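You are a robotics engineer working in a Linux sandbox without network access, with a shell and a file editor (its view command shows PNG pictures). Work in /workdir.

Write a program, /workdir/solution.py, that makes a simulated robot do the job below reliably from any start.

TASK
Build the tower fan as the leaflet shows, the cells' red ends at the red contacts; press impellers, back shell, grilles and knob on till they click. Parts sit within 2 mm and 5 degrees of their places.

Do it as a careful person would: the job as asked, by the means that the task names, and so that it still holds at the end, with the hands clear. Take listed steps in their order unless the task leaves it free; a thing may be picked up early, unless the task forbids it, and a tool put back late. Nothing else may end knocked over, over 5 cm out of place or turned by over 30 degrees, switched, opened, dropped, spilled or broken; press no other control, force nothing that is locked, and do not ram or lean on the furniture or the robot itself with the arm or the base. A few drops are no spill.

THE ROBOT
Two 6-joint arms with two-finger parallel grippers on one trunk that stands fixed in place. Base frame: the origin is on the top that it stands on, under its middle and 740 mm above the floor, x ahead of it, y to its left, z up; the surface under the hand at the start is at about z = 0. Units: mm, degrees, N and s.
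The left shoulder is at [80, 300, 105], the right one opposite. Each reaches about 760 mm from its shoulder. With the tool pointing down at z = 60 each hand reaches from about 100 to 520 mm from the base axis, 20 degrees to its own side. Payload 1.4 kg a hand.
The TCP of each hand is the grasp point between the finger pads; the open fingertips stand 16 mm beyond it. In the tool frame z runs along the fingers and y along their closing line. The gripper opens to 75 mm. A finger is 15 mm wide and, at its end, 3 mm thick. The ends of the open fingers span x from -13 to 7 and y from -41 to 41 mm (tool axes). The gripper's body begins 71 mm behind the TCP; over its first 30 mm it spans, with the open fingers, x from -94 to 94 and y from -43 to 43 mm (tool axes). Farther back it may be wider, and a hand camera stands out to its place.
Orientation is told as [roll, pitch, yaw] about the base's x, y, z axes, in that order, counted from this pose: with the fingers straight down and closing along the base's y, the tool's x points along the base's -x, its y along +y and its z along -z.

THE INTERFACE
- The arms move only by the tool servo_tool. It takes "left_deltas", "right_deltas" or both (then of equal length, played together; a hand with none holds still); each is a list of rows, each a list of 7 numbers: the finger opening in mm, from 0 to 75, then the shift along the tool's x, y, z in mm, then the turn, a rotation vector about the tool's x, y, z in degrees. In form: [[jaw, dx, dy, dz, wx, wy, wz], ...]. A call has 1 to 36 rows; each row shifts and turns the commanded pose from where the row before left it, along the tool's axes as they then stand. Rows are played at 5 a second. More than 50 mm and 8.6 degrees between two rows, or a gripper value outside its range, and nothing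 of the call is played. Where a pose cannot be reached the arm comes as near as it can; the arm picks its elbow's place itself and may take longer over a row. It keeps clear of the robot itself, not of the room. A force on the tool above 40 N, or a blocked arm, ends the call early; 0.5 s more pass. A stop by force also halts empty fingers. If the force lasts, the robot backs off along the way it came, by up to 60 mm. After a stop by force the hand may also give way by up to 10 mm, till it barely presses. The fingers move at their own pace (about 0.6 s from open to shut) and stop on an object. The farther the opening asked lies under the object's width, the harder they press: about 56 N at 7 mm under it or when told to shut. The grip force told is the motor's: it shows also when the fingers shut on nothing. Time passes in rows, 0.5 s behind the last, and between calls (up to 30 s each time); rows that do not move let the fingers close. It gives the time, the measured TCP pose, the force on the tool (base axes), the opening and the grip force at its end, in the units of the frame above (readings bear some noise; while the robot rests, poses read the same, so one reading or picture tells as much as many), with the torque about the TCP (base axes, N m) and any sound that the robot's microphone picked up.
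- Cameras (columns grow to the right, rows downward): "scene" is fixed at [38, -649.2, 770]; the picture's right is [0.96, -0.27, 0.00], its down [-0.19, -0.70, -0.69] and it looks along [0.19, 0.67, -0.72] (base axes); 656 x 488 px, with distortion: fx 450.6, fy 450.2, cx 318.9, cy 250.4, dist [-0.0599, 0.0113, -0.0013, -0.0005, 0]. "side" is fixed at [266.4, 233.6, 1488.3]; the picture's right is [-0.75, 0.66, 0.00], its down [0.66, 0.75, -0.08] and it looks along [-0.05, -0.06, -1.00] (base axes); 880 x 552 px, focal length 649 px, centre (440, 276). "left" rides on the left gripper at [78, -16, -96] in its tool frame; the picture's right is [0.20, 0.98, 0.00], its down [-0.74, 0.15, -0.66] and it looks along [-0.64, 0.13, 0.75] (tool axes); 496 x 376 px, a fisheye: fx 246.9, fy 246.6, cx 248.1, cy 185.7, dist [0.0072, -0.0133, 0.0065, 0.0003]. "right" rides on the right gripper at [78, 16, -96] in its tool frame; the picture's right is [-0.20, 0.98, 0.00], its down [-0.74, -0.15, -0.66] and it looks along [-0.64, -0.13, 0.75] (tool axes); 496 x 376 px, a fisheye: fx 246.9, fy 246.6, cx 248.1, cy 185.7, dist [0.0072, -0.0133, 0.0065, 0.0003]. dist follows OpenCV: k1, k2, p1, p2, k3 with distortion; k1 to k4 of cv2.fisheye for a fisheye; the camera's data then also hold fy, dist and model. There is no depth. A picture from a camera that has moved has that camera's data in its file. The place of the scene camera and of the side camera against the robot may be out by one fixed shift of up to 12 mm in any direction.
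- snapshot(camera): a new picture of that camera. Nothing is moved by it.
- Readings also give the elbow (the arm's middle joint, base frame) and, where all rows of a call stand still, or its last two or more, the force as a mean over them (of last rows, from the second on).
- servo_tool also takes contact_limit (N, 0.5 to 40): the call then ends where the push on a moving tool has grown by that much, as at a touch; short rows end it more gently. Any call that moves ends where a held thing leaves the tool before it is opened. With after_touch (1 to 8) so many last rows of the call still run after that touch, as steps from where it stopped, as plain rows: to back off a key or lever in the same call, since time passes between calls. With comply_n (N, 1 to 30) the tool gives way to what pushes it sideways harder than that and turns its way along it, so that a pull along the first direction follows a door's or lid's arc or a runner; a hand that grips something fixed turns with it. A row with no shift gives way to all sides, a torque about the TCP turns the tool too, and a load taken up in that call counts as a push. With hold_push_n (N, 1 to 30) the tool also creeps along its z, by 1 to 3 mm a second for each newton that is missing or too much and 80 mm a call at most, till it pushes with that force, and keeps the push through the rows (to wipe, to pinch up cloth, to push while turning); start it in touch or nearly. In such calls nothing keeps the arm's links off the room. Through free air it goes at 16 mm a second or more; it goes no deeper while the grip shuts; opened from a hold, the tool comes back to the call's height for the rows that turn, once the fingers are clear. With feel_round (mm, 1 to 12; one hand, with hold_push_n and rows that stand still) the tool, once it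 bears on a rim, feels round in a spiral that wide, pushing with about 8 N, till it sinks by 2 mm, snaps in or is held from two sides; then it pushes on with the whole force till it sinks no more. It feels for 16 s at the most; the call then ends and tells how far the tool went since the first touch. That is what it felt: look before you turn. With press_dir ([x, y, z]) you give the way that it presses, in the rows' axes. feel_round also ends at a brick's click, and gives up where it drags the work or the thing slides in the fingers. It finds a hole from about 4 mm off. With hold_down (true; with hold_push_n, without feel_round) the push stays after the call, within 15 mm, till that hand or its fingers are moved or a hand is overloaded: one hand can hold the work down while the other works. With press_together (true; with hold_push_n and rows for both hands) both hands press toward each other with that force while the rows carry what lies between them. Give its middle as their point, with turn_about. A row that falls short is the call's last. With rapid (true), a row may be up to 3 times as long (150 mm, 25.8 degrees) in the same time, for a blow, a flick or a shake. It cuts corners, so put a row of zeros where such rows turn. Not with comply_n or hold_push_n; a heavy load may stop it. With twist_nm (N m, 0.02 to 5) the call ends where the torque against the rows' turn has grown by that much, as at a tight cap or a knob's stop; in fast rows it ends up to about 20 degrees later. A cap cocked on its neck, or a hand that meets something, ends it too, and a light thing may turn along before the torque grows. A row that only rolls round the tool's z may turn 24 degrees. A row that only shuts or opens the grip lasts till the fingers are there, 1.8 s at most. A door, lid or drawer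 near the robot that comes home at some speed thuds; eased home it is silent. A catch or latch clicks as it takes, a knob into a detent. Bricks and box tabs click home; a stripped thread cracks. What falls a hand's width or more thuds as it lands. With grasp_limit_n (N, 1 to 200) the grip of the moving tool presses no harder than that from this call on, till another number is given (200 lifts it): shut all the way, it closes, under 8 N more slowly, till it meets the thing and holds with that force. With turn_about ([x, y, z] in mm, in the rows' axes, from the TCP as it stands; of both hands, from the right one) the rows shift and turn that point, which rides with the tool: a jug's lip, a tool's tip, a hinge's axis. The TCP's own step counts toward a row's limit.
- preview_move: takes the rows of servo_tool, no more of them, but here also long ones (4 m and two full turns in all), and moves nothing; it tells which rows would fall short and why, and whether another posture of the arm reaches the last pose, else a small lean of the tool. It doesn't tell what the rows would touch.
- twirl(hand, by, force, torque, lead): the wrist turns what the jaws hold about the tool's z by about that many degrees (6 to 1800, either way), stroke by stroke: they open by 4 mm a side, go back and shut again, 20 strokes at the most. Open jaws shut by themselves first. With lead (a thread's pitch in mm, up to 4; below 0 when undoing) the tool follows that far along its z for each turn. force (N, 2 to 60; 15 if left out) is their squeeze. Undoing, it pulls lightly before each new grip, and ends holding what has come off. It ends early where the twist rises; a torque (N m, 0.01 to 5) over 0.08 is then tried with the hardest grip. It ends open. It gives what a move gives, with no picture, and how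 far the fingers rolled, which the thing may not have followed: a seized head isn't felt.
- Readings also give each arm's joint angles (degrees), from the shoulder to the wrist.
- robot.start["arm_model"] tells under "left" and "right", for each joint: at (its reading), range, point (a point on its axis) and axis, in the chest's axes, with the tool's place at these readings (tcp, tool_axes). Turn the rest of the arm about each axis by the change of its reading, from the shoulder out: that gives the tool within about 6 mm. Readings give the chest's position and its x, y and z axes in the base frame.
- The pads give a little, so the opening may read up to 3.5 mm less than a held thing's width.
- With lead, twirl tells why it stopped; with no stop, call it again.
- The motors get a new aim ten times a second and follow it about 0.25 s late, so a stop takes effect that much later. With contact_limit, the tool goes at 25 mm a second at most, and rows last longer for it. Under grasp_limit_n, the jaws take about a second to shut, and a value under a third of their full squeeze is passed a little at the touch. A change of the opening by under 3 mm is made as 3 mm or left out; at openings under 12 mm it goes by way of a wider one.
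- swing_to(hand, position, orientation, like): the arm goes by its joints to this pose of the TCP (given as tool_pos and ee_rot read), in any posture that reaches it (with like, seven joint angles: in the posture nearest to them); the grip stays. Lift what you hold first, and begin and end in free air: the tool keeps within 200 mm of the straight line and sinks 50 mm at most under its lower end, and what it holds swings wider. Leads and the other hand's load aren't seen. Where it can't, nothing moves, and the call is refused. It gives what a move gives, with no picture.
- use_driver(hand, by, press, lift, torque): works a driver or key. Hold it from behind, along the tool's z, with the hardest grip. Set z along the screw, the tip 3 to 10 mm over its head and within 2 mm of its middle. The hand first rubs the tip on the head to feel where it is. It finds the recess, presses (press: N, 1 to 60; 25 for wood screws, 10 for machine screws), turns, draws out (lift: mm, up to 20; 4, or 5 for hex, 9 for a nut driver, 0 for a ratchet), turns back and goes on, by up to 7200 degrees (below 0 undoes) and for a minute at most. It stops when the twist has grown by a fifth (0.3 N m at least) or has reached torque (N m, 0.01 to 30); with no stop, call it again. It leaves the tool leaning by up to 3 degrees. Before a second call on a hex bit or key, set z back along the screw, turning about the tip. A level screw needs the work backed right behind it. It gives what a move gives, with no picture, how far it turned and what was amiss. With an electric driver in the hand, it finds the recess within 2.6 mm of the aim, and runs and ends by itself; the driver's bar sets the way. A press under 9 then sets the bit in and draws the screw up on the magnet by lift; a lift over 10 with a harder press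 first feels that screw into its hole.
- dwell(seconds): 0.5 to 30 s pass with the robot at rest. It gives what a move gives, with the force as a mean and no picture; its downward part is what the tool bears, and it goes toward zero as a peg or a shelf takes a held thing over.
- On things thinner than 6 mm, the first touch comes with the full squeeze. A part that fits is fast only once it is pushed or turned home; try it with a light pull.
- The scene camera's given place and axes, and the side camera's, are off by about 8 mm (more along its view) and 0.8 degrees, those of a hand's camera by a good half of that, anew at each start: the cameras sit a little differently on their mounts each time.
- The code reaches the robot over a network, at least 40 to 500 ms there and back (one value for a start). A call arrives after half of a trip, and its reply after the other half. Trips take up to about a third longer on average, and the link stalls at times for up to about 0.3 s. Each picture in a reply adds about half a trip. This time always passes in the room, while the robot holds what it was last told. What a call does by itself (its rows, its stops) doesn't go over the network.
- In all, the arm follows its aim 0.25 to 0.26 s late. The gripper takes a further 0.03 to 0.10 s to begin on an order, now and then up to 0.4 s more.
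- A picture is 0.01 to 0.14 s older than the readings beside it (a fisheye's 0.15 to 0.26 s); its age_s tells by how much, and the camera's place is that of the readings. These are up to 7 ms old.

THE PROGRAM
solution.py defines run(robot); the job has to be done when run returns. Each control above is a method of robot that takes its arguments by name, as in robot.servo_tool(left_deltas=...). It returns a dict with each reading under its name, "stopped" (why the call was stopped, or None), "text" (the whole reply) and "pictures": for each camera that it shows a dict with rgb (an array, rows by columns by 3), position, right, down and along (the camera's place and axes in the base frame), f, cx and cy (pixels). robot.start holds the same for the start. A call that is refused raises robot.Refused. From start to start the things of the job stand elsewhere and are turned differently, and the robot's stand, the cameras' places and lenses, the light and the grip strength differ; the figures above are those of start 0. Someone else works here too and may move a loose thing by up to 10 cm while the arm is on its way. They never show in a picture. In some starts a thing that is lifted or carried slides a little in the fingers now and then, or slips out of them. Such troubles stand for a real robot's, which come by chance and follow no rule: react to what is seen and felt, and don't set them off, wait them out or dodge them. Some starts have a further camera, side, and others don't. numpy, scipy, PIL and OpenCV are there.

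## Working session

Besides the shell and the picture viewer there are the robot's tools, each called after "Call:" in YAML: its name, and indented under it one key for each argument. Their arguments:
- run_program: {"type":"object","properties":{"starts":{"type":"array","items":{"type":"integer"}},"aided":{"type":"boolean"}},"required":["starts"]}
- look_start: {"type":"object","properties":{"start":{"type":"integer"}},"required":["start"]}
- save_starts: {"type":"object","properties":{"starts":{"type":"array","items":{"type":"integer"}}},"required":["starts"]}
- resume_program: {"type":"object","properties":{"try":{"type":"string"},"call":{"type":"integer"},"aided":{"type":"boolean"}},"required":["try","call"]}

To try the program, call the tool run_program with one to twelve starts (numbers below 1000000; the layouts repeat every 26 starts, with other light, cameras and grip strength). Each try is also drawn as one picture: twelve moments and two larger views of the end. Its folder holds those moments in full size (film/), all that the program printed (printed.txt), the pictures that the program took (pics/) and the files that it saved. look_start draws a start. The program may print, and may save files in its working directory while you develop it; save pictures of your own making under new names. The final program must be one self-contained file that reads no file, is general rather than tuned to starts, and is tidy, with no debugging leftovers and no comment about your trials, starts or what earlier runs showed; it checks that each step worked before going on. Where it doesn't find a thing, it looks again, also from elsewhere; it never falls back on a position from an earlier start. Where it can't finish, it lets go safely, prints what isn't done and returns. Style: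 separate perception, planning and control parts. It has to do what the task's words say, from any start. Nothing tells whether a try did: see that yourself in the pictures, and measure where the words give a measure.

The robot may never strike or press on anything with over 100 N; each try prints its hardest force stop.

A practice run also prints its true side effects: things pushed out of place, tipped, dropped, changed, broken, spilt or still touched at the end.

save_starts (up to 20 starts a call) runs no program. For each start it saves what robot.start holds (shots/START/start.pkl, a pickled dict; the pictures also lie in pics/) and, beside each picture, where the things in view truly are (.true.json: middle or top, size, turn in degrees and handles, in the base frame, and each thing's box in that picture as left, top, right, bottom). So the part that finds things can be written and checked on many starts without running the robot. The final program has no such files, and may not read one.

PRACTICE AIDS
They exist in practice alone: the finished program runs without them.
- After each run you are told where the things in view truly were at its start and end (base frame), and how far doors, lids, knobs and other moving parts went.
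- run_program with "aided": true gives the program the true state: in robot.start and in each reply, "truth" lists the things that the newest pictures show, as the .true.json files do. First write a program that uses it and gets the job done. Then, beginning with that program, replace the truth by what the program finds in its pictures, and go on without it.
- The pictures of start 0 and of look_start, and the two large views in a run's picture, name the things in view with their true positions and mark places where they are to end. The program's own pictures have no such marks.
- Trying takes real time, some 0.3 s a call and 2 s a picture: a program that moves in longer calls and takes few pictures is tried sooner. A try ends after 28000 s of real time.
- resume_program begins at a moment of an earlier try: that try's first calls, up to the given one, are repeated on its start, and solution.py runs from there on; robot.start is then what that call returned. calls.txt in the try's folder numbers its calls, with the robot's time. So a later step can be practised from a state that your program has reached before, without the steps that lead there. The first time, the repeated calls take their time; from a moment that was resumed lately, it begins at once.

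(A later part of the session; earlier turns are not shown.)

```bash
cd /workdir && sed -n 700,1230p fan.py
```

```text
# ===================================================== perception: finding the parts

CRADLE_HEIGHT = 8.0                                     # a cell may lie in a cradle


@functools.lru_cache(24)
def colour_masks(picture):
    """Which pixels have the table's colour, and which that of some part."""
    light = np.log(picture.rgb + 8)
    tone = np.stack([light[..., 1], light[..., 1] - light[..., 0], light[..., 2] - light[..., 1]], -1)
    brown = (picture.hidden == 0) & (abs(tone[..., 1] + 0.15) < 0.15) & (abs(tone[..., 2] + 0.2) < 0.14)
    table = np.median(tone[brown][::7], 0) if brown.sum() > 3000 else np.array([4.65, -0.13, -0.15])
    bright, green, blue = (tone - table).transpose(2, 0, 1)
    return {'table': (abs(bright) < 0.45) & (abs(green) < 0.1) & (abs(blue) < 0.11),
            'pale': (bright > 0.22) & (blue > 0.02) & (blue < 0.4) & (green > 0) & (green < 0.35),
            'slate': (bright < -0.2) & (abs(green + blue - 0.37) < 0.22) & (abs(green - blue) < 0.2),
            'yellow': (blue < -0.4) & (green < 0.12) & (green > -0.35),
            'lime': (blue < -0.17) & (green > 0.14) & (bright > -0.3),
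            'leaf': (green > 0.35) & (blue < 0.05) & (bright < 0.4),
            'blue': green + blue > 0.7}


def from_above(view, colour, places):
    """Which of the places show the colour, and which are in plain sight."""
    points = apply(inv(view.camera), places)
    pixels = view.picture.project(points)
    plain = (view.picture.lookup(view.picture.hidden, pixels) == 0) & (points[..., 2] > 0)
    return view.picture.lookup(colour_masks(view.picture)[colour], pixels) & plain, plain


def grid(centre, half, cell, z):
    steps = cell * np.arange(-round(half / cell), round(half / cell) + 1)
    return np.stack(np.broadcast_arrays(centre[0] + steps[:, None], centre[1] + steps, z), -1)


def spread_over(values, kernel):
    return cv2.filter2D(values.astype(np.float32), -1, kernel.astype(np.float32), borderType=cv2.BORDER_CONSTANT)


def blue_bars(view):
    """Rough poses of the blue bars of a shell's size in a view, the likeliest first."""
    places, patch = grid(view.camera[:2, 3], 450, 6, 30), grid((0, 0), SHELL_END + 30, 6, 0)
    blue, plain = from_above(view, 'blue', places)
    if blue.sum() < 70:
        return []
    yaws, scores = np.arange(0, 180, 6), []
    for yaw in yaws:
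        along, across, _ = abs(patch @ rot((0, 0, yaw))).transpose(2, 0, 1)
        inside, around = (along < SHELL_END) & (across < SHELL_HALF), (along < SHELL_END + 25) & (across < 50)
        scores.append(spread_over(blue, 2.7 * inside - around) - spread_over(plain, 0.7 * inside))
    best, which = np.max(scores, 0), np.argmax(scores, 0)
    bars = []
    while len(bars) < 2 and best.max() > 60:
        at = np.unravel_index(best.argmax(), best.shape)
        bars.append(flat(*places[at][:2], 0, yaws[which[at]]))
        local = apply(inv(bars[-1]), places)
        best[(abs(local[..., 0]) < 2 * SHELL_END) & (abs(local[..., 1]) < 55)] = 0
    return bars


def fit_bar(view, outline_of, guesses, spread=(25, 15, 12, 3, 3, 5)):
    """The best fit of a shell's outline, starting from each of some rough poses."""
    world = inv(view.camera)
    rough = [fit_outline(view.picture, outline_of, world @ guess, spread, (14, 11, 8, 6, 4, 3), coarseness=3)
             for guess in guesses]
    best = max(rough, key=lambda fit: fit.matched * fit.support)
    return fit_outline(view.picture, outline_of, best.seen_at, spread, (6, 4, 3, 2))


def find_shell(views, outline_of, z, taken=None):
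    """A shell's rough pose, from views that may be out by some degrees, or None. It isn't near the pose taken."""
    found = []
    for view in sorted(views, key=lambda view: -colour_masks(view.picture)['blue'].sum()):
        for bar in blue_bars(view):
            if taken is not None and abs((inv(taken) @ bar)[1, 3]) < 45:
                continue
            fit = fit_bar(view, outline_of, [bar @ flat(x, 0, z, yaw) for yaw in (0, 180) for x in (0, -30, 30)])
            if fit.support > 0.8 and fit.shown > 0.3:
                found.append((fit.shown * fit.support ** 8, levelled(view.camera @ fit.seen_at, z)))
                if fit.support > 0.92 and fit.shown > 0.5:
                    return found[-1][1]
    return max(found, key=lambda item: item[0])[1] if found else None


def sight_front_shell(view, shell, widely):
    """A fit of the empty front shell near its known pose, or None."""
    shifts = itertools.product((0, -25, 25), (0, -20, 20)) if widely else [(0, 0)]
    fit = fit_bar(view, front_outline, [shell @ flat(x, y) for x, y in shifts])
    near = norm((view.camera @ fit.seen_at - shell)[:3, 3]) < (45 if widely else 15)
    return fit if near and fit.support > 0.72 and fit.shown > 0.2 else None


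def levelled(frame, z):
    return flat(frame[0, 3], frame[1, 3], z, yaw_of(frame))


def sight(view, kind, guess, doubt, yaws=(0,), hidden=None):
    """The best fit of a part that lies level, within doubt mm of the guess and turned by one of the yaws."""
    picture, world = view.picture, inv(view.camera)
    hidden = picture.hidden if hidden is None else hidden
    if kind is BACK:                                    # its outline fits fairly well when it is one hole out, too
        pitch = WELLS[1] - WELLS[0]
        return fit_bar(view, kind.outline, [guess @ flat(x, 0) for x in (0, -pitch, pitch)], (doubt, doubt, 3, 1, 1, 3))
    reach = doubt * picture.focal[0] / norm((world @ guess)[:3, 3])
    starts = sorted((seek(picture, kind.outline, world @ guess @ flat(0, 0, 0, yaw), reach, hidden) for yaw in yaws),
                    key=lambda start: -start[0])
    fits = [fit_outline(picture, kind.outline, world @ levelled(view.camera @ start, guess[2, 3]),
                        (doubt, doubt, 1 + doubt / 6, 0.4, 0.4, 8), (5, 4, 3, 2, 2), hidden, start)
            for _, start in starts[:2]]
    return max(fits, key=lambda fit: fit.support)


def blobs(view, colour, inner, outer, z, least):
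    """Places where a ring or spot of the colour, with these radii and at that height, stands out."""
    places = grid(view.camera[:2, 3], 340, 3.5, z)
    (coloured, plain), (table, _) = from_above(view, colour, places), from_above(view, 'table', places)
    radius = norm(grid((0, 0), outer + 30, 3.5, 0))
    within, around, beyond = (radius >= inner) & (radius <= outer), abs(radius - outer - 14) < 4, radius > outer + 16

    def share(mask, kernel):
        return spread_over(mask, kernel) / (spread_over(plain, kernel) + 0.05 * kernel.sum())

    likely = (spread_over(plain, within) > 0.6 * within.sum()) & (share(table, beyond) > 0.15)
    score = cv2.GaussianBlur((share(coloured, within) - 1.2 * share(coloured, around)) * likely, (0, 0), 0.7)
    return places[(score > least) & (score >= cv2.dilate(score, (radius < outer + 6).astype(np.uint8))), :2]


# Kinds that look alike from afar, and the inner radius, outer radius, height and least contrast of their spot.
SPOTS = [((MOTOR, DUCT, GRILLE), 14, 25, 22, 0.17), ((KNOB,), 0, 11, 12, 0.5), ((IMPELLER,), 0, 16, 7, 0.35),
         ((CELL,), 0, 16, 12, 0.25), ((BOARD,), 0, 20, 1, 0.2)]


def detect(view, kinds):
    """The small parts of these kinds that a view shows plainly, as (kind, pose, merit)."""
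    found = []
    for alike, *spot in SPOTS:
        if not set(alike) & set(kinds):
            continue
        for x, y in blobs(view, alike[0].colour, *spot):
            tries = [(kind, sight(view, kind, flat(x, y, CRADLE_HEIGHT / 2 * (kind is CELL)), 12,
                                  np.arange(0, kind.period or 1, 10))) for kind in alike]
            kind, fit = max(tries, key=lambda tried: tried[1].support)
            seen = view.camera @ fit.seen_at
            if kind in kinds and fit.support > 0.7 and fit.shown > 0.6 and abs(seen[2, 3]) < 12 and tilt_of(seen) < 3:
                found.append((kind, seen, fit.support ** 3 * fit.shown * 200 / norm(fit.seen_at[:3, 3])))
    return found


TILTS = [pose(turn=tilt * rot((0, 0, 360 * way / ways))[:, 0]) for tilt, ways in ((0, 1), (20, 6), (40, 10))
         for way in range(ways)]


def unrolled(cell):
    """A cell's pose, turned about its axis till its y is level."""
    axis = cell @ CELL_AXIS
    return axis @ flat(0, 0, 0, bearing(axis[2])) @ inv(CELL_AXIS)


def sight_askew(view, kind, guesses, doubt, enough=0.78):
    """The pose of a part that may lie tilted, within doubt mm and degrees of one of the guesses, or None."""
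    picture, world = view.picture, inv(view.camera)
    reach = doubt * picture.focal[0] / norm((world @ guesses[0])[:3, 3])
    starts = sorted((seek(picture, kind.outline, world @ guess, reach, picture.hidden) for guess in guesses),
                    key=lambda start: -start[0])
    fit = max((fit_outline(picture, kind.outline, start, [doubt] * 6, (7, 6, 5, 4, 3, 3, 2, 2, 2))
               for _, start in starts[:6]), key=lambda fit: fit.support * fit.shown)
    seen = view.camera @ fit.seen_at
    seen = unrolled(seen) if kind is CELL else seen
    plain = fit.support > enough and fit.shown > 0.6 and fit.matched > 48
    return seen if plain and -4 < seen[2, 3] < 70 and tilt_of(seen) < 50 else None


def detect_askew(view, kind):
    """For each spot of a small kind's colour in a view, the pose of such a part there, at any height, or None."""
    eye = view.camera[:3, 3]
    for spot in (spot for alike, *spot in SPOTS if kind in alike):
        for x, y in blobs(view, kind.colour, *spot):
            ray = (x, y, spot[2]) - eye
            guesses = [pose(eye + ray * (z - eye[2]) / ray[2]) @ tilt @ flat(0, 0, -spot[2], yaw)
                       for z in (22, 48) for tilt in TILTS for yaw in np.arange(0, kind.period or 1, 17)]
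            yield sight_askew(view, kind, guesses, 12)


# ===================================================== perception: the model of the room

MAP_CELL = 8.0
MAP = np.stack(np.broadcast_arrays(np.arange(-300, 900, MAP_CELL)[:, None], np.arange(-960, 960, MAP_CELL), 0.0), -1)
LEAFLET_HALF, LEAFLET_TOP, LEAFLET_LEAN = 214, 270, 31  # it faces the robot and leans away from it
WALL_GAP = 14.0                                         # between the table's edge and a wall

# A post (x, y, radius, top) is an upright cylinder on the table. These are the feet of the mast and the arms.
FIXTURES = np.array([(0, 0, 56, 57), (0, 0, 34, 116)]
                    + [(ARM_BASE[0], side * ARM_BASE[1] + y, 45, 59) for side in (-1, 1) for y in range(-72, 73, 24)])


@dataclass(eq=False)
class Part:
    """A part, with its pose on the table or, once it is built in, in the front shell's frame."""
    kind: Kind
    pose: np.ndarray
    merit: float = 1.0

    @property
    def askew(self):
        """Whether a loose part lies tilted or on top of something, as one may that has fallen."""
        least = 13 if self.kind is CELL else 5
        return tilt_of(self.pose) > least or self.pose[2, 3] > least + 10


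def bodies_at(posts, frame):
    """Posts moved to a level frame."""
    return [(*apply(frame, (x, y, 0))[:2], radius, top + frame[2, 3]) for x, y, radius, top in posts]


def overlap(first, second):
    if first.askew or second.askew:
        return 0
    a, b = (np.array(bodies_at(part.kind.bodies, part.pose)) for part in (first, second))
    return (a[:, None, 2] + b[:, 2] - norm(a[:, None, :2] - b[:, :2])).max()


def map_index(points):
    at = np.clip(np.rint((np.asarray(points)[..., :2] - MAP[0, 0, :2]) / MAP_CELL), 0, np.array(MAP.shape[:2]) - 1)
    return at[..., 0].astype(int), at[..., 1].astype(int)


def distance_from(mask):
    return MAP_CELL * cv2.distanceTransform((~mask).astype(np.uint8), cv2.DIST_L2, 5)


def corner_distance(first, second):
    """The distance from a body, given those from two of its faces; below 0 inside."""
    return np.hypot(np.maximum(first, 0), np.maximum(second, 0)) + np.minimum(np.maximum(first, second), 0)


def in_view(picture, camera, places):
    """How well, from 0 to 1, a camera at a pose shows each of the places."""
    points = apply(inv(camera), places)
    return np.clip((370 - norm(points)) / 120, 0, 1) * (picture.lookup(picture.hidden, picture.project(points)) == 0)


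class World:
    """What is known of the table and the things on it."""

    def __init__(self):
        self.shell = None
        self.loose, self.built = [], []
        self.views = []
        self.table = self.edges = self.leaflet = self.clutter = None
        self.doubt = np.ones(MAP.shape[:2])             # how well a part may lie unseen at each place
        self.mishaps = []                               # (rig, tool's pose, weight) where a step did not work

    def draw_map(self):
        """Maps the bare table and its edges, the leaflet, and slate-grey low things such as the cells' cradle."""
        table, pale, slate, seen = sums = np.zeros((4, *MAP.shape[:2]))
        for view in self.views:
            masks = [from_above(view, colour, MAP) for colour in ('table', 'pale', 'slate')]
            nearness = np.minimum(1, 300 / norm(MAP - view.camera[:3, 3])) ** 3
            sums += nearness * [*(mask for mask, _ in masks), masks[0][1]]
        self.table = table > 0.5 * pale + 0.05
        plain = table > 0.45 * seen + 0.02
        xs, ys = MAP[plain.sum(1) > 30, 0, 0], MAP[0, plain.sum(0) > 30, 1]
        self.edges = np.array([[xs[0], ys[0]], [xs[-1], ys[-1]]])
        ahead, aside, _ = grid((0, 0), LEAFLET_HALF + 40, MAP_CELL, 0).transpose(2, 0, 1)
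        inside, near = (ahead >= 0) & (abs(aside) < LEAFLET_HALF), abs(ahead + 1) < 32
        score = spread_over((table - pale) / (seen + 0.02), near * (1.0 - 2 * inside))
        score[MAP[..., 0] > self.edges[1, 0] - 60] = 0
        self.leaflet = MAP[np.unravel_index(score.argmax(), score.shape)][:2] - (MAP_CELL / 2, 0)
        low = (slate > 0.6 * seen) & (self.inside(MAP) > 15) & (MAP[..., 0] > ARM_BASE[0] + 50)
        low &= (abs(apply(inv(self.shell), MAP)) > (SHELL_END + 30, 45, 99)).any(2)
        low = cv2.morphologyEx(low.astype(np.uint8), cv2.MORPH_OPEN, np.ones((3, 3), np.uint8)) > 0
        self.clutter = [(x, y, 0.7 * MAP_CELL, CRADLE_HEIGHT + 3) for x, y, _ in MAP[low]]

    def from_leaflet(self, points):
        x, y, z = np.moveaxis(points, -1, 0)
        front = (self.leaflet[0] - x) * math.cos(LEAFLET_LEAN * RAD) + z * math.sin(LEAFLET_LEAN * RAD)
        return corner_distance(front, abs(y - self.leaflet[1]) - LEAFLET_HALF)

    def headroom(self, points):
        """How far each point is from the leaflet, and from walls at the table's far edge and sides."""
        to_walls = np.minimum((self.edges[1] - points[:, :2]).min(1), points[:, 1] - self.edges[0, 1]) + WALL_GAP
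        return np.minimum(to_walls, corner_distance(self.from_leaflet(points), points[:, 2] - LEAFLET_TOP))

    def inside(self, places):
        """How far each place is from the table's edges and the leaflet; below 0 beyond them."""
        to_edges = np.minimum(places[..., :2] - self.edges[0], self.edges[1] - places[..., :2]).min(-1)
        return np.minimum(to_edges, self.from_leaflet(places))

    def start_over(self):
        """Forgets the loose parts, and finds the back shell anew."""
        self.loose, self.doubt = [], np.ones(MAP.shape[:2])
        self.seek_back_shell(self.views)

    def seek_back_shell(self, views):
        back = find_shell(views, back_outline, 0, self.shell)
        if back is not None and not any(part.kind is BACK for part in self.built):
            self.loose = [part for part in self.loose if part.kind is not BACK] + [Part(BACK, back, 9)]

    def take_stock(self, view):
        """Takes in the small parts that a view shows, and forgets those in whose place it shows bare table."""
        for part in list(self.loose):
            spots = apply(part.pose, [(x + radius * 0.6 * math.cos(angle), y + radius * 0.6 * math.sin(angle), top / 2)
                                      for x, y, radius, top in part.kind.bodies for angle in range(6)])
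            bare = from_above(view, 'table', spots)[0].mean()
            if bare > 0.9 and in_view(view.picture, view.camera, spots).min() > 0.9:
                self.lose(part, part.pose)
        self.doubt *= 1 - 0.8 * in_view(view.picture, view.camera, MAP)
        for found in detect(view, KIT):
            self.note(*found)
        self.weed_out()

    def lose(self, part, frame):
        """Takes in that a part is somewhere round a frame, or farther off."""
        self.loose = [other for other in self.loose if other is not part]
        self.doubt += 0.1 + 3 * (norm(MAP - frame[:3, 3]) < 140)

    def note(self, kind, seen, merit):
        """Takes in that a part was seen at a pose, and gives the part."""
        for part in self.loose:
            if part.kind is kind and norm((part.pose - seen)[:2, 3]) < 17:
                if merit > part.merit / 2 and not part.askew:
                    turns = round(wrap(yaw_of(part.pose) - yaw_of(seen)) / (kind.period or 360))
                    part.pose = levelled(seen @ flat(0, 0, 0, turns * kind.period), lying_height(kind, seen))
                part.merit += merit
                return part
        self.loose.append(Part(kind, levelled(seen, lying_height(kind, seen)), merit))
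        return self.loose[-1]

    def note_askew(self, view, kind, seen):
        """Takes in a part that was seen lying askew, unless a known one of its looks is in that line of sight."""
        if seen is not None and Part(kind, seen).askew:
            known = [part.pose for part in self.loose if part.kind.colour == kind.colour]
            known += [self.shell @ part.pose for part in self.built if part.kind is kind]
            ray, *others = (apply(frame, (0, 0, 12)) - view.camera[:3, 3] for frame in [seen] + known)
            if all(norm(np.cross(ray, other)) > 16 * norm(ray) for other in others):
                self.loose.append(Part(kind, seen))
                self.weed_out()

    def weed_out(self):
        """Forgets parts that lie off the table, or where another one or the front shell is."""
        kept = [Part(BACK, levelled(self.shell, 0))]
        for part in sorted(self.loose, key=lambda part: -part.merit * (0.3 if part.kind is KNOB else 1)):
            if self.inside(part.pose[:3, 3]) > -5 and all(overlap(part, other) < 12 for other in kept):
                kept.append(part)
        self.loose = kept[1:]

    def of_kind(self, kind):
        return [part for part in self.loose if part.kind is kind]

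    def lacks(self, kind):
        """Whether fewer parts of a kind are well known than the fan needs."""
        return sum(part.kind is kind and part.merit > 0.45 for part in self.loose + self.built) < KIT[kind]

    def blame(self, rig, tool):
        """How like a pose of an arm's tool is to those where a step did not work."""
        return sum(weight * math.exp(-norm(twist_of(inv(tool) @ other) / (25, 25, 25, 14, 14, 30)) ** 2)
                   for blamed, other, weight in self.mishaps if blamed is rig)

    def posts(self, without=None):
        """All low things on the table."""
        rows = self.clutter + bodies_at(in_line(SHELL_END + 3, 32, 0) + in_line(SHELL_END + 26, 38, -15), self.shell)
        for part in self.built:
            rows += bodies_at(part.kind.bodies, self.shell @ part.pose)
        for part in self.loose:
            rows += bodies_at(part.kind.bodies, part.pose) if part is not without else []
        return np.array(rows)


def lying_height(kind, seen):
    return CRADLE_HEIGHT if kind is CELL and seen[2, 3] > CRADLE_HEIGHT / 2 else 0.0


def sight_part(view, part, doubt):
    """A fit of a loose part near its known pose, or None if it isn't plainly seen there."""
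    middle = apply(inv(view.camera), part.pose[:3, 3])
    if part.kind is not BACK and view.picture.lookup(view.picture.hidden, view.picture.project(middle)):
        return None
    fit = sight(view, part.kind, part.pose, doubt, (0, -17, 17) if part.kind is IMPELLER else (0,))
    enough = 0.72 if part.kind.colour in ('pale', 'blue') else 0.57
    return fit if fit.support > enough and fit.shown > (0.25 if part.kind is BACK else 0.6) else None


def in_cradle(view, cell):
    """Whether the cradle shows right beside a cell at a pose."""
    strips = ([(x, side * y, -6) for x in range(-12, 13, 3) for y in range(13, 22)] for side in (-1, 1))
    return any(from_above(view, 'slate', apply(cell, strip))[0].mean() > 0.55 for strip in strips)


def locate(view, part, doubt):
    """The pose of a loose part as a close view shows it, or None. It is level unless the part lies askew."""
    if part.askew:
        return sight_askew(view, part.kind, [part.pose], doubt, 0.6)
    eye = view.camera[:3, 3]
    for z in (CRADLE_HEIGHT, 0) if part.kind is CELL else (0,):
        fit = sight_part(view, Part(part.kind, levelled(part.pose, z)), doubt)
        if fit:
            seen = view.camera @ fit.seen_at
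            there = flat(*eye + (seen[:3, 3] - eye) * (z - eye[2]) / (seen[2, 3] - eye[2]), yaw_of(seen))
            if z == 0 or in_cradle(view, there):
                spread = (3, 3, 0.5 if part.kind is CELL else 1, 0.4, 0.4, 3)
                fit = fit_outline(view.picture, part.kind.outline, inv(view.camera) @ there, spread, (4, 3, 2, 2))
                seen = view.camera @ fit.seen_at
                return levelled(seen, seen[2, 3])
    return None


def calibrate_on_parts(world, rigs, sightings):
    """Refines the rigs, the shell's pose and the parts' poses together; sightings are those of the shell."""
    marks = [part for part in world.loose if part.kind is not CELL]
    sightings = sightings + [(view, part, fit) for view in world.views for part in marks
                             if norm(part.pose[:3, 3] - view.camera[:3, 3]) < 340
                             for fit in [sight_part(view, part, 8)] if fit]
    places = {'shell': world.shell, **{part: part.pose for part in marks}}
    calibrate(rigs, places, sightings, 5)
    world.shell = places['shell']
    for part in marks:
        part.pose = places[part]


def built_outline(part, outline_of, eye, spacing):
    """A built-in part's outline in the front shell's frame."""
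    return placed(part.pose, outline_of(apply(inv(part.pose), eye), spacing))


def unhidden(rows, eye, built):
    """An outline in the front shell's frame, without what the shell and the parts in it hide."""
    closed = any(part.kind is BACK for part in built)
    rows = rows[rows[:, 2] > -4]
    for part in built:
        for x, y, radius, top in part.kind.bodies if not closed or part.kind is GRILLE else []:
            rows = in_sight(rows, eye, [(-1, radius - 0.3, 0.5, top - 0.8)], part.pose @ flat(x, y))
    return rows


def assembly_outline(built, floor):
    """The outline function of the front shell with the parts that are built into it, from the height floor up."""
    def free_of(kind):
        return [x for x in WELLS if not any(p.kind is kind and abs(p.pose[0, 3] - x) < 20 for p in built)]

    def outline(eye, spacing):
        back = [part for part in built if part.kind is BACK]
        if back:
            shown = [part for part in built if part.kind is GRILLE]
            rows = [built_outline(back[0], functools.partial(back_outline, collars=free_of(GRILLE)), eye, spacing)]
        else:
            shown = [part for part in built if part.kind in (DUCT, BOARD)
                     or part.kind is MOTOR and any(abs(part.pose[0, 3] - x) < 20 for x in free_of(DUCT))]
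            rows = [front_outline(eye, spacing, free_of(MOTOR))]
        rows = np.vstack(rows + [built_outline(part, part.kind.outline, eye, spacing) for part in shown])
        return unhidden(rows[rows[:, 2] > floor], eye, built)

    return outline


def fit_assembly(view, shell, built, hidden, covered):
    """A fit of the assembly near its known pose. If the back shell covers it, only the ducts' tops count."""
    return fit_outline(view.picture, assembly_outline(built, COLLAR_FOOT if covered else -4), inv(view.camera) @ shell,
                       (2, 2, 1, 0.4, 0.4, 0.25 if covered else 0.5), (8, 6, 4, 3, 2, 2), hidden)


def sits(view, shell, part, built):
    """Whether a view shows a part at its pose in the shell, beside the others that are built in."""
    others = [other for other in built if part.kind is not BACK and norm((other.pose - part.pose)[:2, 3]) > 10]

    def outline(eye, spacing):
        eye = apply(part.pose, eye)
        return placed(inv(part.pose), unhidden(built_outline(part, part.kind.outline, eye, spacing), eye, others))

    expected = inv(view.camera) @ shell @ part.pose
    fit = fit_outline(view.picture, outline, expected, (1, 1, 2, 1, 1, 5), (7, 5, 4, 3, 2, 2))
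    off = inv(expected) @ fit.seen_at
    return fit.support > 0.4 and norm(off[:2, 3]) < 2.3 and abs(off[2, 3]) < 3 and tilt_of(off) < 4


def fit_held(picture, kind, mount, gripped):
    """A fit of a held part near its pose as it was gripped or, if that is clearly better, slid or tilted."""
    def fit(held, reach, spread):
        expected = inv(mount) @ held
        start = expected if kind is BACK else seek(picture, kind.outline, expected, reach, picture.hidden)[1]
        return fit_outline(picture, kind.outline, expected, spread, (6, 5, 4, 3, 2, 2, 2), start=start)

    close = fit(gripped, 8, (2.5, 2.5, 1.2, 0.7, 0.7, 6))
    if close.support > 0.88:
        return close
    wide = max((fit(pose((0, 0, slide), (0, tilt, 0)) @ gripped @ flat(0, 0, 0, yaw), 14, (4, 4, 2.5, 2.5, 2.5, 8))
                for slide in (0, 5) for tilt in (0, -7, 7) for yaw in ((0, -17, 17) if kind is IMPELLER else (0,))),
               key=lambda fit: fit.support)
    return wide if wide.support > close.support + 0.12 else close


def hiding(picture, kind, seen_at):
    """What the hand and a held part cover in a picture. The back shell leaves a view through its collars."""
    def covered(rings, margin):
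        mask = np.zeros_like(picture.hidden)
        picture.cover(mask, apply(seen_at, np.vstack(rings)[:, :3]), margin)
        return mask

    rims = [ring(radius, z, 4, ANY, x, y) for x, y, radius, top in kind.bodies for z in (0, top)]
    hidden = np.max([covered(rims[first:first + 4], 3) for first in range(0, max(1, len(rims) - 2), 2)], 0)
    for x in WELLS if kind is BACK else []:
        hidden &= 1 - np.min([covered([ring(22, z, 2, ANY, x)], 0) for z in (COLLAR_TOP, COLLAR_FOOT)], 0)
    return hidden | picture.hidden


# ============================================================== planning: motions

def between(start, end, step=5.0):
    count = max(1, math.ceil(abs(end - start).max() / step))
    return [start + (end - start) * part / count for part in range(1, count + 1)]


def raised(tool, height):
    return pose((0, 0, height)) @ tool


def foot_of(rig):
    return ARM_BASE[:2] * (1, rig.side)


def leaning(rig, tool, lean):
    """The pose with the fingers leaning away from the arm's base."""
    away = tool[:2, 3] - foot_of(rig)
    out = tool.copy()
    out[:3, :3] = rot(np.array([away[1], -away[0], 0]) / norm(away) * lean) @ tool[:3, :3]
    return out


def reach(rig, tool, margin=3.0):
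    """Link angles for a pose of the tool, or None if they come too near the joints' ends."""
    angles = rig.solve(tool)
    return angles if angles is not None and joint_margin(angles - rig.offset) >= margin else None
```

```bash
cd /workdir && sed -n 1230,1760p fan.py
```

```text
    return angles if angles is not None and joint_margin(angles - rig.offset) >= margin else None


def stance(rig, tool, margin=3.0):
    """Link angles that bring the TCP to its place, with the tool leaning outward no more than it must."""
    for lean in range(0, 66, 2):
        angles = reach(rig, leaning(rig, tool, lean), margin)
        if angles is not None:
            return angles
    return None


def straight(rig, start, end, step):
    """Link angles along a straight way between two poses of the tool."""
    twist = twist_of(inv(start) @ end)
    count = max(1, math.ceil(norm(twist[:3]) / step))
    path = [stance(rig, moved(start, twist * part / count), 1.5) for part in range(1, count + 1)]
    if any(angles is None for angles in path):
        raise Trouble('a straight move is out of reach')
    return path


def lifted(rig, angles, height):
    """The angles with the shoulder turned back till the TCP is at least so high."""
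    angles = angles.copy()
    for _ in range(3):
        tool = rig.tool(angles)
        if tool[2, 3] > height - 1:
            break
        angles[1] -= (height - tool[2, 3]) / max(norm(tool[:2, 3] - foot_of(rig)) - SHOULDER, 150) / RAD
    return angles


def balls(points, radius):
    """Rows (x, y, z, radius)."""
    points = np.array(points, float)
    return np.hstack([points, np.broadcast_to(radius, len(points))[:, None]])


def carried(frame, rows):
    return balls(apply(frame, rows[:, :3]), rows[:, 3])


MAST = balls(np.linspace((0, 0, 80), (-164, 0, 547), 16), 27)


@functools.lru_cache(64)
def hand_balls(side, jaw):
    """Balls that fill a hand, in the tool's frame; without the fingers if jaw is None."""
    rows = [balls([(x, y, z) for x in (-96, -46, 4) for y in (-42, 0, 42) for z in (-71, -125)], 0),
            balls([(85, -17 * side, -106), (-44, 0, -140)], (19, 33))]
    if jaw is not None:
        front = np.array([[5, 2, 17], [7, 4.3, 0], [7, 6.5, -14], [7, 15, -35], [7, 24, -58]])
        back = np.array([[-8, 1, 16], [-22, 2, 0], [-40, 5, -14], [-70, 14, -34], [-96, 22, -50]])
        corners = np.vstack([front, back, (front + back) / 2, back[3:] * (1, 0, 1)])
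        rows += [balls(finger(corners, jaw, way), 0) for way in (-1, 1)]
    return np.vstack(rows)


def load_balls(kind, held):
    """Points round the underside of a held part, in the tool's frame."""
    rims = np.vstack([ring(radius, 0, 1.05 * radius, ANY, x, y)[:, :3] for x, y, radius, _ in kind.bodies])
    return balls(apply(held, rims), 0)


def link_balls(side, q):
    """Balls that fill the upper arm, those that fill the rest up to the wrist, and the tool's pose."""
    (_, shoulder, elbow, knuckle, wrist, _), axes, tool = chain(side, q)
    crest = elbow + 0.24 * (knuckle - elbow) @ rot(76 * axes[1])
    upper = balls(np.linspace(shoulder, elbow, 6), (53, 45, 45, 45, 45, 50))
    rest = balls([*np.linspace(crest, knuckle, 5), wrist, wrist + 62 * side * axes[4]], (42, 36, 36, 36, 42, 35, 40))
    return upper, rest, tool


def gap_to_posts(rows, posts):
    aside = norm(rows[:, None, :2] - posts[:, :2]) - posts[:, 2]
    return (corner_distance(aside, rows[:, 2:3] - posts[:, 3]) - rows[:, 3:]).min(initial=99)


def gap_to_balls(rows, others):
    return (norm(rows[:, None, :3] - others[:, :3]) - rows[:, 3:] - others[:, 3]).min()


FOLDED = np.array([-12.0, 112, 80])                     # shoulder, elbow and wrist with the hand drawn in
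TRAVEL_HEIGHT = 58.0                                    # over the tallest loose part


def parking(world, side):
    """Joint readings with the arm folded, and swung outward as far as there is room, and the balls that fill it."""
    for swing in range(-60, 1, 10):
        q = np.array([swing, *FOLDED, 90, 0])
        *links, tool = link_balls(side, q)
        rows = np.vstack([*links, carried(tool, hand_balls(side, 75))])
        if (world.headroom(rows[:, :3]) - rows[:, 3]).min() > 40:
            break
    return q, rows


class Space:
    """The room that an arm has while the other one is parked."""

    def __init__(self, world, rig, without=None):
        self.world, self.rig = world, rig
        self.posts = world.posts(without)
        self.robot = np.vstack([MAST, parking(world, -rig.side)[1]])

    def from_robot(self, rows, upper, rest):
        return min(gap_to_balls(rows, upper), gap_to_posts(rows, FIXTURES),
                   gap_to_balls(np.vstack([rows, rest]), self.robot))

    def room(self, angles, hand):
        """How far the arm stays from anything, with the balls hand in its tool's frame; below 0 if it is inside.

        The robot keeps clear of itself by its readings, so its own parts have to be clear by those as well.
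        """
        rig = self.rig
        *links, tool = link_balls(rig.side, angles - rig.offset)
        as_read = self.from_robot(carried(tool, hand), *links)
        *links, tool = link_balls(rig.side, angles)
        own = min(as_read, self.from_robot(carried(tool, hand), *links))
        rows = np.vstack([carried(rig.base @ tool @ rig.fingers, hand), carried(rig.base, np.vstack(links)[2:])])
        near = self.posts[norm(self.posts[:, :2] - tool[:2, 3]) < 230]
        to_walls = (self.world.headroom(rows[:, :3]) - rows[:, 3]).min()
        return min(own - 3, gap_to_posts(rows[rows[:, 2] < 110], near), to_walls - 6)


def routes(space, start, goal, hand, step):
    """Paths of link angles, a step apart, from start to goal. They keep the arm and the balls hand clear."""
    def room(path):
        return min(space.room(angles, hand) for angles in path)

    def drawn_in(angles, share):
        return np.concatenate([angles[:1], angles[1:4] + share * (FOLDED - angles[1:4]), angles[4:]])

    enough, tight = min(16, room([start]) - 1, room([goal]) - 1), []
    for share, extra in itertools.product((0, 0.4, 0.8, 1), (0, 25, 50, 80)):
        height = TRAVEL_HEIGHT + hand[:, 2].max() + extra
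        corners = [lifted(space.rig, drawn_in(angles, share), height) for angles in (start, goal)]
        path = [lifted(space.rig, angles, height) for angles in between(*corners, step)]
        path = between(start, corners[0], step) + path + between(corners[1], goal, 0.75 * step)
        least = room(path)
        if least >= enough:
            yield path
        elif least > min(0, enough - 10):
            tight.append((least, path))
    yield from (path for _, path in sorted(tight, key=lambda found: -found[0])[:2])


def shell_views(world, rig):
    """Link angles for a few close views of the front shell, from different sides."""
    along = np.clip(apply(inv(world.shell), (*foot_of(rig), 0))[0], -100, 100)
    for spin, shift, height in ((70, 60, 115), (20, 0, 100), (-40, 60, 105), (-85, 0, 100)):
        away = apply(world.shell, (along + shift * rig.side, 0, 0))[:2] - foot_of(rig)
        place = foot_of(rig) + away * min(1, 440 / norm(away))
        yield stance(rig, flat(*place, height, bearing(away) + spin * rig.side) @ DOWN)


def best_view(world, rigs):
    """The rig and link angles for the view that shows most of what is in doubt, of those with a roomy route."""
    places, views = MAP[::2, ::2], []
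    weak = sum(norm(MAP - part.pose[:3, 3]) < 50 for part in world.loose if part.merit < 0.45)
    doubt = (world.doubt * (1 + 10 * weak))[::2, ::2] * (world.inside(places) > 10)
    doubt *= norm(places[..., None, :2] - FIXTURES[:, :2]).min(2) > 55
    for rig in rigs:
        space, picture = Space(world, rig), next(view.picture for view in reversed(world.views) if view.rig is rig)
        for heading, away, spin in itertools.product(range(-120, 121, 20), range(200, 501, 100), range(-100, 101, 50)):
            angles = stance(rig, flat(*foot_of(rig), 125, heading) @ flat(away, 0, 0, spin) @ DOWN, 6)
            if angles is not None and space.room(angles, hand_balls(rig.side, 0)) > 25:
                tool = rig.tool(angles)
                gain = (doubt * in_view(picture, tool @ rig.mount, places)).sum() * (world.blame(rig, tool) < 0.5)
                views.append((gain, rig, angles))
    for _, rig, angles in sorted(views, key=lambda view: -view[0]):
        space, hand = Space(world, rig), hand_balls(rig.side, 0)
        path = next(routes(space, rig.angles(parking(world, rig.side)[0], 0), angles, hand, 10), [])
        if min((space.room(step, hand) for step in path), default=0) > 15:
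            return rig, angles
    raise Impasse('no arm has room to look round')


# ======================================================= planning: grasps and seats

@dataclass(frozen=True)
class Handling:
    """How a kind of part is held and built in."""
    height: float                                       # of the fingertips over the part's underside
    width: float                                        # that the gripper reads when it holds the part
    across: tuple                                       # the hand's yaws against the part; none if any will do
    seat: float                                         # height of its underside in the front shell's frame
    clear: float                                        # this far over its seat it is clear of everything
    entries: tuple                                      # at these heights over it close fits begin
    slack: float                                        # how far off it may be aimed there
    release: float                                      # the fingers have room to open by this much in the shell
    clicks: bool
    mouth: float = 0.0                                  # height of those fits over its underside


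HANDLING = {
    MOTOR: Handling(20, 48.7, (), -15.1, 19.5, (15.1,), 0.8, 11, False),
    IMPELLER: Handling(5, 33.0, (), 16.4, 12, (7,), 0.8, 11, True),
    DUCT: Handling(10.5, 47.0, (), 11.3, 24, (5.5,), 0.8, 11, False),
    CELL: Handling(5.5, 16.4, (0, 180), -4.1, 17, (12.5,), 0.6, 5.5, False),
    BOARD: Handling(7.5, 12.8, (0, 90, 180, 270), -3.0, 16.7, (7.2,), 0.5, 6, False),
    BACK: Handling(17, 59.6, (0, 180), 0.8, 54, (13, 5), 0.6, 11, True, COLLAR_FOOT),
    GRILLE: Handling(4.3, 56.6, (), 40, 15, (3,), 0.8, 11, True),
    KNOB: Handling(5, 20.5, (), 40, 14, (9,), 0.6, 11, True),
}
SEATS = {MOTOR: [(x, 0) for x in WELLS], IMPELLER: [(x, 0) for x in WELLS], DUCT: [(x, 0) for x in WELLS],
         CELL: [(-73.5, -15.5), (-73.5, 15.5)], BOARD: [(BOARD_X, 0)], BACK: [(0, 0)],
         GRILLE: [(x, 0) for x in WELLS], KNOB: [(BOARD_X, 0)]}
FINGERTIP = np.array([-1.5, 0, 15.2])
HOVER = 55.0                                            # the hand looks at a part from this far over its grasp
APPROACH = 20.0                                         # and comes straight down to it from this far
SEAT_LEANS, TABLE_LEANS = (0, 8, 16), range(-32, 41, 8)
CELL_LENGTH = 63.0                                      # as the gripper reads it
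EASY = 4.0                                              # a grasp of less ease is worth a detour


@dataclass(frozen=True)
class Grasp:
    """A way for an arm to hold a kind of part."""
    rig: Rig
    kind: Kind
    yaw: float                                          # of the hand against the part
    lean: float                                         # of the fingers, about their closing line
    roll: float = 0.0                                   # of the hand round a cell's axis
    shift: tuple = (0, 0)                               # of the hand from the part's middle
    ease: float = 0.0

    @property
    def rolled(self):
        return CELL_AXIS @ flat(0, 0, 0, self.roll) @ inv(CELL_AXIS)

    @property
    def width(self):
        return CELL_LENGTH if self.kind is CELL and self.yaw % 180 else HANDLING[self.kind].width

    @property
    def opening(self):
        return min(75.0, self.width + 20 - 0.5 * abs(self.roll))

    def tool(self, frame):
        """The tool's pose on a part that lies at a frame."""
        height = HANDLING[self.kind].height + 4 * abs(math.sin(self.lean * RAD)) + 0.05 * abs(self.roll)
        tips = frame @ self.rolled @ flat(0, 0, height, self.yaw) @ flat(*self.shift)
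        return tips @ DOWN @ pose(turn=(0, -self.lean, 0)) @ pose(-FINGERTIP)

    def placing(self, held, frame):
        """The tool's pose that brings a part to a frame; held is the part's true pose in the tool's frame."""
        turn = yaw_of(inv(frame @ self.rolled) @ self.tool(frame) @ held)
        if HANDLING[self.kind].across:
            turn = self.kind.period * round(turn / self.kind.period)
        return frame @ self.rolled @ flat(0, 0, 0, turn) @ inv(held)

    def off_middle(self):
        """The grasp shifted in each way that the fingers allow."""
        aside = 3 if self.opening - self.width > 15 else 0
        return [replace(self, shift=(x, y)) for x in (-5, 5) for y in {-aside, aside}]


@dataclass(frozen=True)
class Plan:
    """To take a part and bring it to a frame: its seat or, on the way there, a place on the table."""
    ease: float
    part: Part
    take: Grasp
    put: Grasp
    frame: np.ndarray
    seated: bool


def grasp_frame(kind, frame):
    """The frame that the grasps of a part on the table are counted in."""
    return frame if HANDLING[kind].across else unturned(frame)


def rated(space, grasp, tool, rise, hover, hand):
    """The grasp with its ease, for a tool that comes from hover mm over a pose, the last rise mm straight down.

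    It counts less if it is like one that did not work.
    """
    rig = grasp.rig
    postures = [reach(rig, tool), reach(rig, raised(tool, rise))]
    if any(angles is None for angles in postures):
        return None
    margin, room = min(12, *(joint_margin(angles - rig.offset) for angles in postures)), 15
    for angles in postures + [stance(rig, raised(tool, hover))]:
        room = -99 if angles is None else min(room, space.room(angles, hand))
        if room < -12:
            return None
    ease = min(room, 4 * room) + 0.5 * margin - 0.02 * abs(postures[0][5]) - 20 * space.world.blame(rig, tool)
    oddness = 0.3 * max(grasp.lean, -1.5 * grasp.lean) + 0.4 * (abs(grasp.roll) + norm(grasp.shift))
    return replace(grasp, ease=ease - oddness - 5 * (grasp.width == CELL_LENGTH))


def all_grasps(rig, kind, leans):
    return [Grasp(rig, kind, yaw, lean) for yaw in HANDLING[kind].across or range(0, 360, 15) for lean in leans]


def rated_on_table(space, grasp, frame):
    """The grasp with its ease. On a tilted part, the hand has to be fairly upright and its closing line level."""
    tool = grasp.tool(frame)
    if tilt_of(frame) > 1 and (tilt_of(tool @ DOWN) > 33 or abs(tool[2, 1]) > 0.25):
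        return None
    return rated(space, grasp, tool, APPROACH, HOVER, hand_balls(grasp.rig.side, grasp.opening))


def table_grasps(world, rigs, part, frame, leans, off_middle=False):
    """The ways to take a part from a frame on the table, or to put it there.

    A cell on the bare table may also be held with the hand rolled round it, or by its ends.
    """
    found = []
    for rig in (rig for rig in rigs if norm(frame[:2, 3] - foot_of(rig)) < 720):
        space, grasps = Space(world, rig, part), all_grasps(rig, part.kind, leans)
        if part.kind is CELL and frame[2, 3] == 0:
            grasps += ([replace(grasp, roll=roll) for grasp in grasps for roll in (-20, -10, 10, 20)]
                       + [replace(grasp, yaw=grasp.yaw + 90) for grasp in grasps])
        if off_middle and frame[2, 3] == 0:
            grasps += [shifted for grasp in grasps if not grasp.roll for shifted in grasp.off_middle()]
        found += [rated_on_table(space, grasp, frame) for grasp in grasps]
    return list(filter(None, found))


def seat_grasps(world, rigs, kind, seat):
    """The ways to hold a part while it is built in. The fingers have most room at the shell's sides."""
    found, rise = [], HANDLING[kind].clear + 4
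    for rig in rigs:
        space = Space(world, rig)
        for grasp in all_grasps(rig, kind, SEAT_LEANS):
            off_line = abs(wrap(grasp.yaw, 180))
            if off_line <= (30 if kind is GRILLE else 90):
                grasp = rated(space, grasp, grasp.tool(world.shell @ seat), rise, rise + 8, hand_balls(rig.side, None))
                found += [replace(grasp, ease=grasp.ease - 0.06 * off_line)] if grasp else []
    return found


def free_seats(world, kind):
    seats = [flat(x, y, HANDLING[kind].seat) for x, y in SEATS[kind]]
    return [seat for seat in seats
            if not any(part.kind is kind and norm((part.pose - seat)[:2, 3]) < 10 for part in world.built)]


def best_of(plans):
    return max(filter(None, plans), key=lambda plan: plan.ease, default=None)


def jointly(*eases):
    return 0.8 * min(eases) + 0.2 * max(eases)


def pair_up(part, takes, puts, frame, seated):
    """The best plan from a way to take a part and a way to put it that hold it alike, or None."""
    period = part.kind.period if HANDLING[part.kind].across else 15
    return best_of(Plan(jointly(take.ease, put.ease), part, take, put, frame, seated) for take in takes for put in puts
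                   if take.rig is put.rig and take.lean == put.lean and wrap(take.yaw - put.yaw, period) == 0)


def free_places(world, part):
    """Level frames on the bare table where a part would have room."""
    posts, bare = np.vstack([world.posts(part), FIXTURES]), distance_from(~world.table)
    frames = []
    for yaw in range(0, round(part.kind.period), 15) if HANDLING[part.kind].across else [0]:
        spots = MAP[::2, ::2][(bare[::2, ::2] > 24) & (abs(MAP[::2, ::2] - (300, 0, 0)) < (185, 480, 1)).all(2)]
        bodies = np.array(bodies_at(part.kind.bodies, flat(0, 0, 0, yaw)))
        middles = spots[:, None, :2] + bodies[:, :2]
        gaps = (norm(middles[:, :, None] - posts[:, :2]) - posts[:, 2]).min(2) - bodies[:, 2]
        edges = bare[map_index(middles)] - bodies[:, 2]
        rooms = np.minimum(gaps.min(1), edges.min(1) + 12)
        frames += [(min(room, 35), flat(*spot, yaw)) for spot, room in zip(spots, rooms) if room > 16]
    return frames


def plan_detour(world, rigs, part, seat, puts):
    """A plan to put a part down at a place from where an arm can build it in, or None."""
    def best_few(grasps):
        top = max((grasp.ease for grasp in grasps), default=0)
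        return [grasp for grasp in grasps if grasp.ease > top - 8]

    def promise(place):
        room, frame = place
        first, second = (min(norm(frame[:2, 3] - foot_of(rig)) for rig in arms) for arms in (takers, builders))
        return room - 0.25 * max(0, first - 400) - 0.25 * max(0, second - 350) - 0.2 * max(0, 200 - min(first, second))

    takes = best_few(table_grasps(world, rigs, part, grasp_frame(part.kind, part.pose), TABLE_LEANS, True))
    puts = best_few(puts)
    if not takes or not puts:
        return None
    takers, builders = ({grasp.rig for grasp in grasps} for grasps in (takes, puts))
    tried, plans = [], []
    for _, frame in sorted(free_places(world, part), key=promise, reverse=True):
        if any(norm(frame[:2, 3] - other[:2, 3]) + abs(wrap(yaw_of(frame) - yaw_of(other))) < 40 for other in tried):
            continue
        tried.append(frame)
        there = table_grasps(world, rigs, part, frame, {grasp.lean for grasp in takes + puts})
        first, second = pair_up(part, takes, there, frame, False), pair_up(part, there, puts, seat, True)
        if first and second:
            plans.append(replace(first, ease=min(first.ease, second.ease) - 5))
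        if len(plans) >= 5 or len(tried) >= 150:
            break
    return best_of(plans)


def plan_next(world, rigs, kind):
    """A plan that brings a loose part of a kind nearer to a free seat, or None.

    The parts are shared out among the seats so that as few as can be need a detour. One that lies askew always does.
    """
    parts, seats = world.of_kind(kind), free_seats(world, kind)
    takes = [[] if part.askew else table_grasps(world, rigs, part, grasp_frame(kind, part.pose), SEAT_LEANS)
             for part in parts]
    puts = [seat_grasps(world, rigs, kind, seat) for seat in seats]
    direct = {(p, s): pair_up(parts[p], takes[p], puts[s], seats[s], True)
              for p in range(len(parts)) for s in range(len(seats))}
    easy = {pair: plan for pair, plan in direct.items() if plan and plan.ease > EASY}
    shares = [[easy[p, s] for s, p in enumerate(order) if (p, s) in easy]
              for order in itertools.permutations(range(max(len(parts), len(seats))), len(seats))]
    share = max(shares, key=lambda plans: sum(10 + plan.ease for plan in plans))
    if share:
        return share[0]
    return best_of([*direct.values()] + [plan_detour(world, rigs, part, seats[0], puts[0]) for part in parts])


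# ================================================================ control: one arm

STIFFNESS = np.array([80, 80, 80, 10, 10, 10]) * RAD    # N m for a degree
SHOULDER_ALONE = np.eye(6)[1]


class Arm:
    """Moves one arm by its joints, allowing for their offsets, play and friction."""

    def __init__(self, robot, hand):
        self.robot, self.hand, self.side = robot, hand, SIDES[hand]
        self.reply = robot.start
        self.aim = read_tool(robot.start, hand)
        self.q = read_joints(robot.start, hand)
        self.rig = Rig(self.side, self.q)
        self.way = np.zeros(6)
        self.bias, self.drag = np.array([0, -0.1, -0.12, -0.05, 0, 0]), np.array([0.36, 0.78, 0.93, 0.74, 0.7, 0.6])
        self.jaw = 75.0
        self.load = None
        self.clicked = False

    @property
    def angles(self):
        return self.rig.angles(self.q, self.way)

    @property
    def tool(self):
        return self.rig.tool(self.angles)

    @property
    def width(self):
        return self.reply[self.hand + '_grip_width']

    def friction(self, q):
        """How far each joint trails its aim. The shoulder does so the more, the farther it leans out."""
        return self.drag + SHOULDER_ALONE * 0.82 * max(-0.3, math.sin(q[1] * RAD))

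    def snapshot(self):
        picture = Picture(self.robot.snapshot(camera=self.hand)['pictures'][self.hand], self.width)
        return View(picture, self.rig, self.q, self.way)

    def look(self):
        view = self.snapshot()
        hide_hand(view.picture, self.rig.mount)
        return view

    def row(self, before, tool):
        return [self.jaw] + twist_of(inv(before) @ tool).round(5).tolist()

    def rows_to(self, aims):
        """A row for each aim, which are joint readings, and more rows where one would be too long."""
        rows, tool, last = [], self.aim, inverse(self.side, self.aim)
        for aim in aims:
            step = twist_of(inv(tool) @ forward(self.side, aim))
            count = 1 + int(max(norm(step[:3]) / 45, norm(step[3:]) / 8))
            for part in range(1, count + 1):
                before, tool = tool, forward(self.side, last + (aim - last) * part / count)
                rows.append(self.row(before, tool))
            last = aim
        return rows

    def send(self, aims, jaw=None):
        self.jaw = self.jaw if jaw is None else float(np.clip(jaw, 0, 75))
        rows = self.rows_to(aims)
        for first in range(0, len(rows), 36):
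            self.reply = self.robot.servo_tool(**{self.hand + '_deltas': rows[first:first + 36]})
            self.clicked |= any(sound in str(self.reply.get('heard')) for sound in ('snap', 'click'))
            cause = self.reply['stopped'] or next((key for key in self.reply if 'out of reach' in key), None)
            if cause:
                self.aim = read_tool(self.reply, self.hand)
                self.aim_here()
                raise Trouble(f'the {self.hand} arm was stopped: {cause}')
        self.aim = forward(self.side, aims[-1])
        self.take_readings(aims)

    def aim_here(self):
        """The arm's aim isn't told, and drifts from the sum of its rows. A swing to where it stands settles it."""
        here, hand = self.reply, self.hand
        with contextlib.suppress(self.robot.Refused):
            self.reply = self.robot.swing_to(hand=hand, position=list(here[hand + '_tool_pos']),
                                             orientation=list(here[hand + '_ee_rot']),
                                             like=list(here[hand + '_joint angles']))
            self.aim = read_tool(here, hand)
        self.take_readings([])

    def take_readings(self, aims):
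        """Reads the joints, and works out from the aims on the way which way each of them last turned."""
        q, turns, before = read_joints(self.reply, self.hand), [], self.q
        for aim in aims:
            band = self.friction(aim) + 0.3
            turns.append(np.clip(before, aim - self.bias - band, aim - self.bias + band) - before)
            before = before + turns[-1]
        for turn in turns + [np.where(abs(before - self.q) > 0.3, 0, q - before)]:
            self.way = np.clip(self.way + np.where(abs(turn) > 0.06, turn, 0) / 0.15, -1, 1)
        self.q = q

    def aims_for(self, path):
        """Aims that lead the links through the angles of a path. Joints that need not turn are left at rest."""
        aims, last, way, lead = [], self.angles, self.way, np.zeros(6)
        for angles in path:
            turns = abs(angles - last) > 0.12
            way = np.where(turns, np.sign(angles - last), way)
            last, lead = np.where(turns, angles, last), np.where(turns, way * self.friction(angles), lead)
            aims.append(np.where(lead != 0, angles - self.rig.offset + self.rig.play * way + lead, self.q) + self.bias)
        return aims

    def reaches(self, path):
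        """Whether the robot would let the arm go all along a path of link angles."""
        aims = self.aims_for(path)[::-math.ceil(len(path) / 36)][::-1]
```

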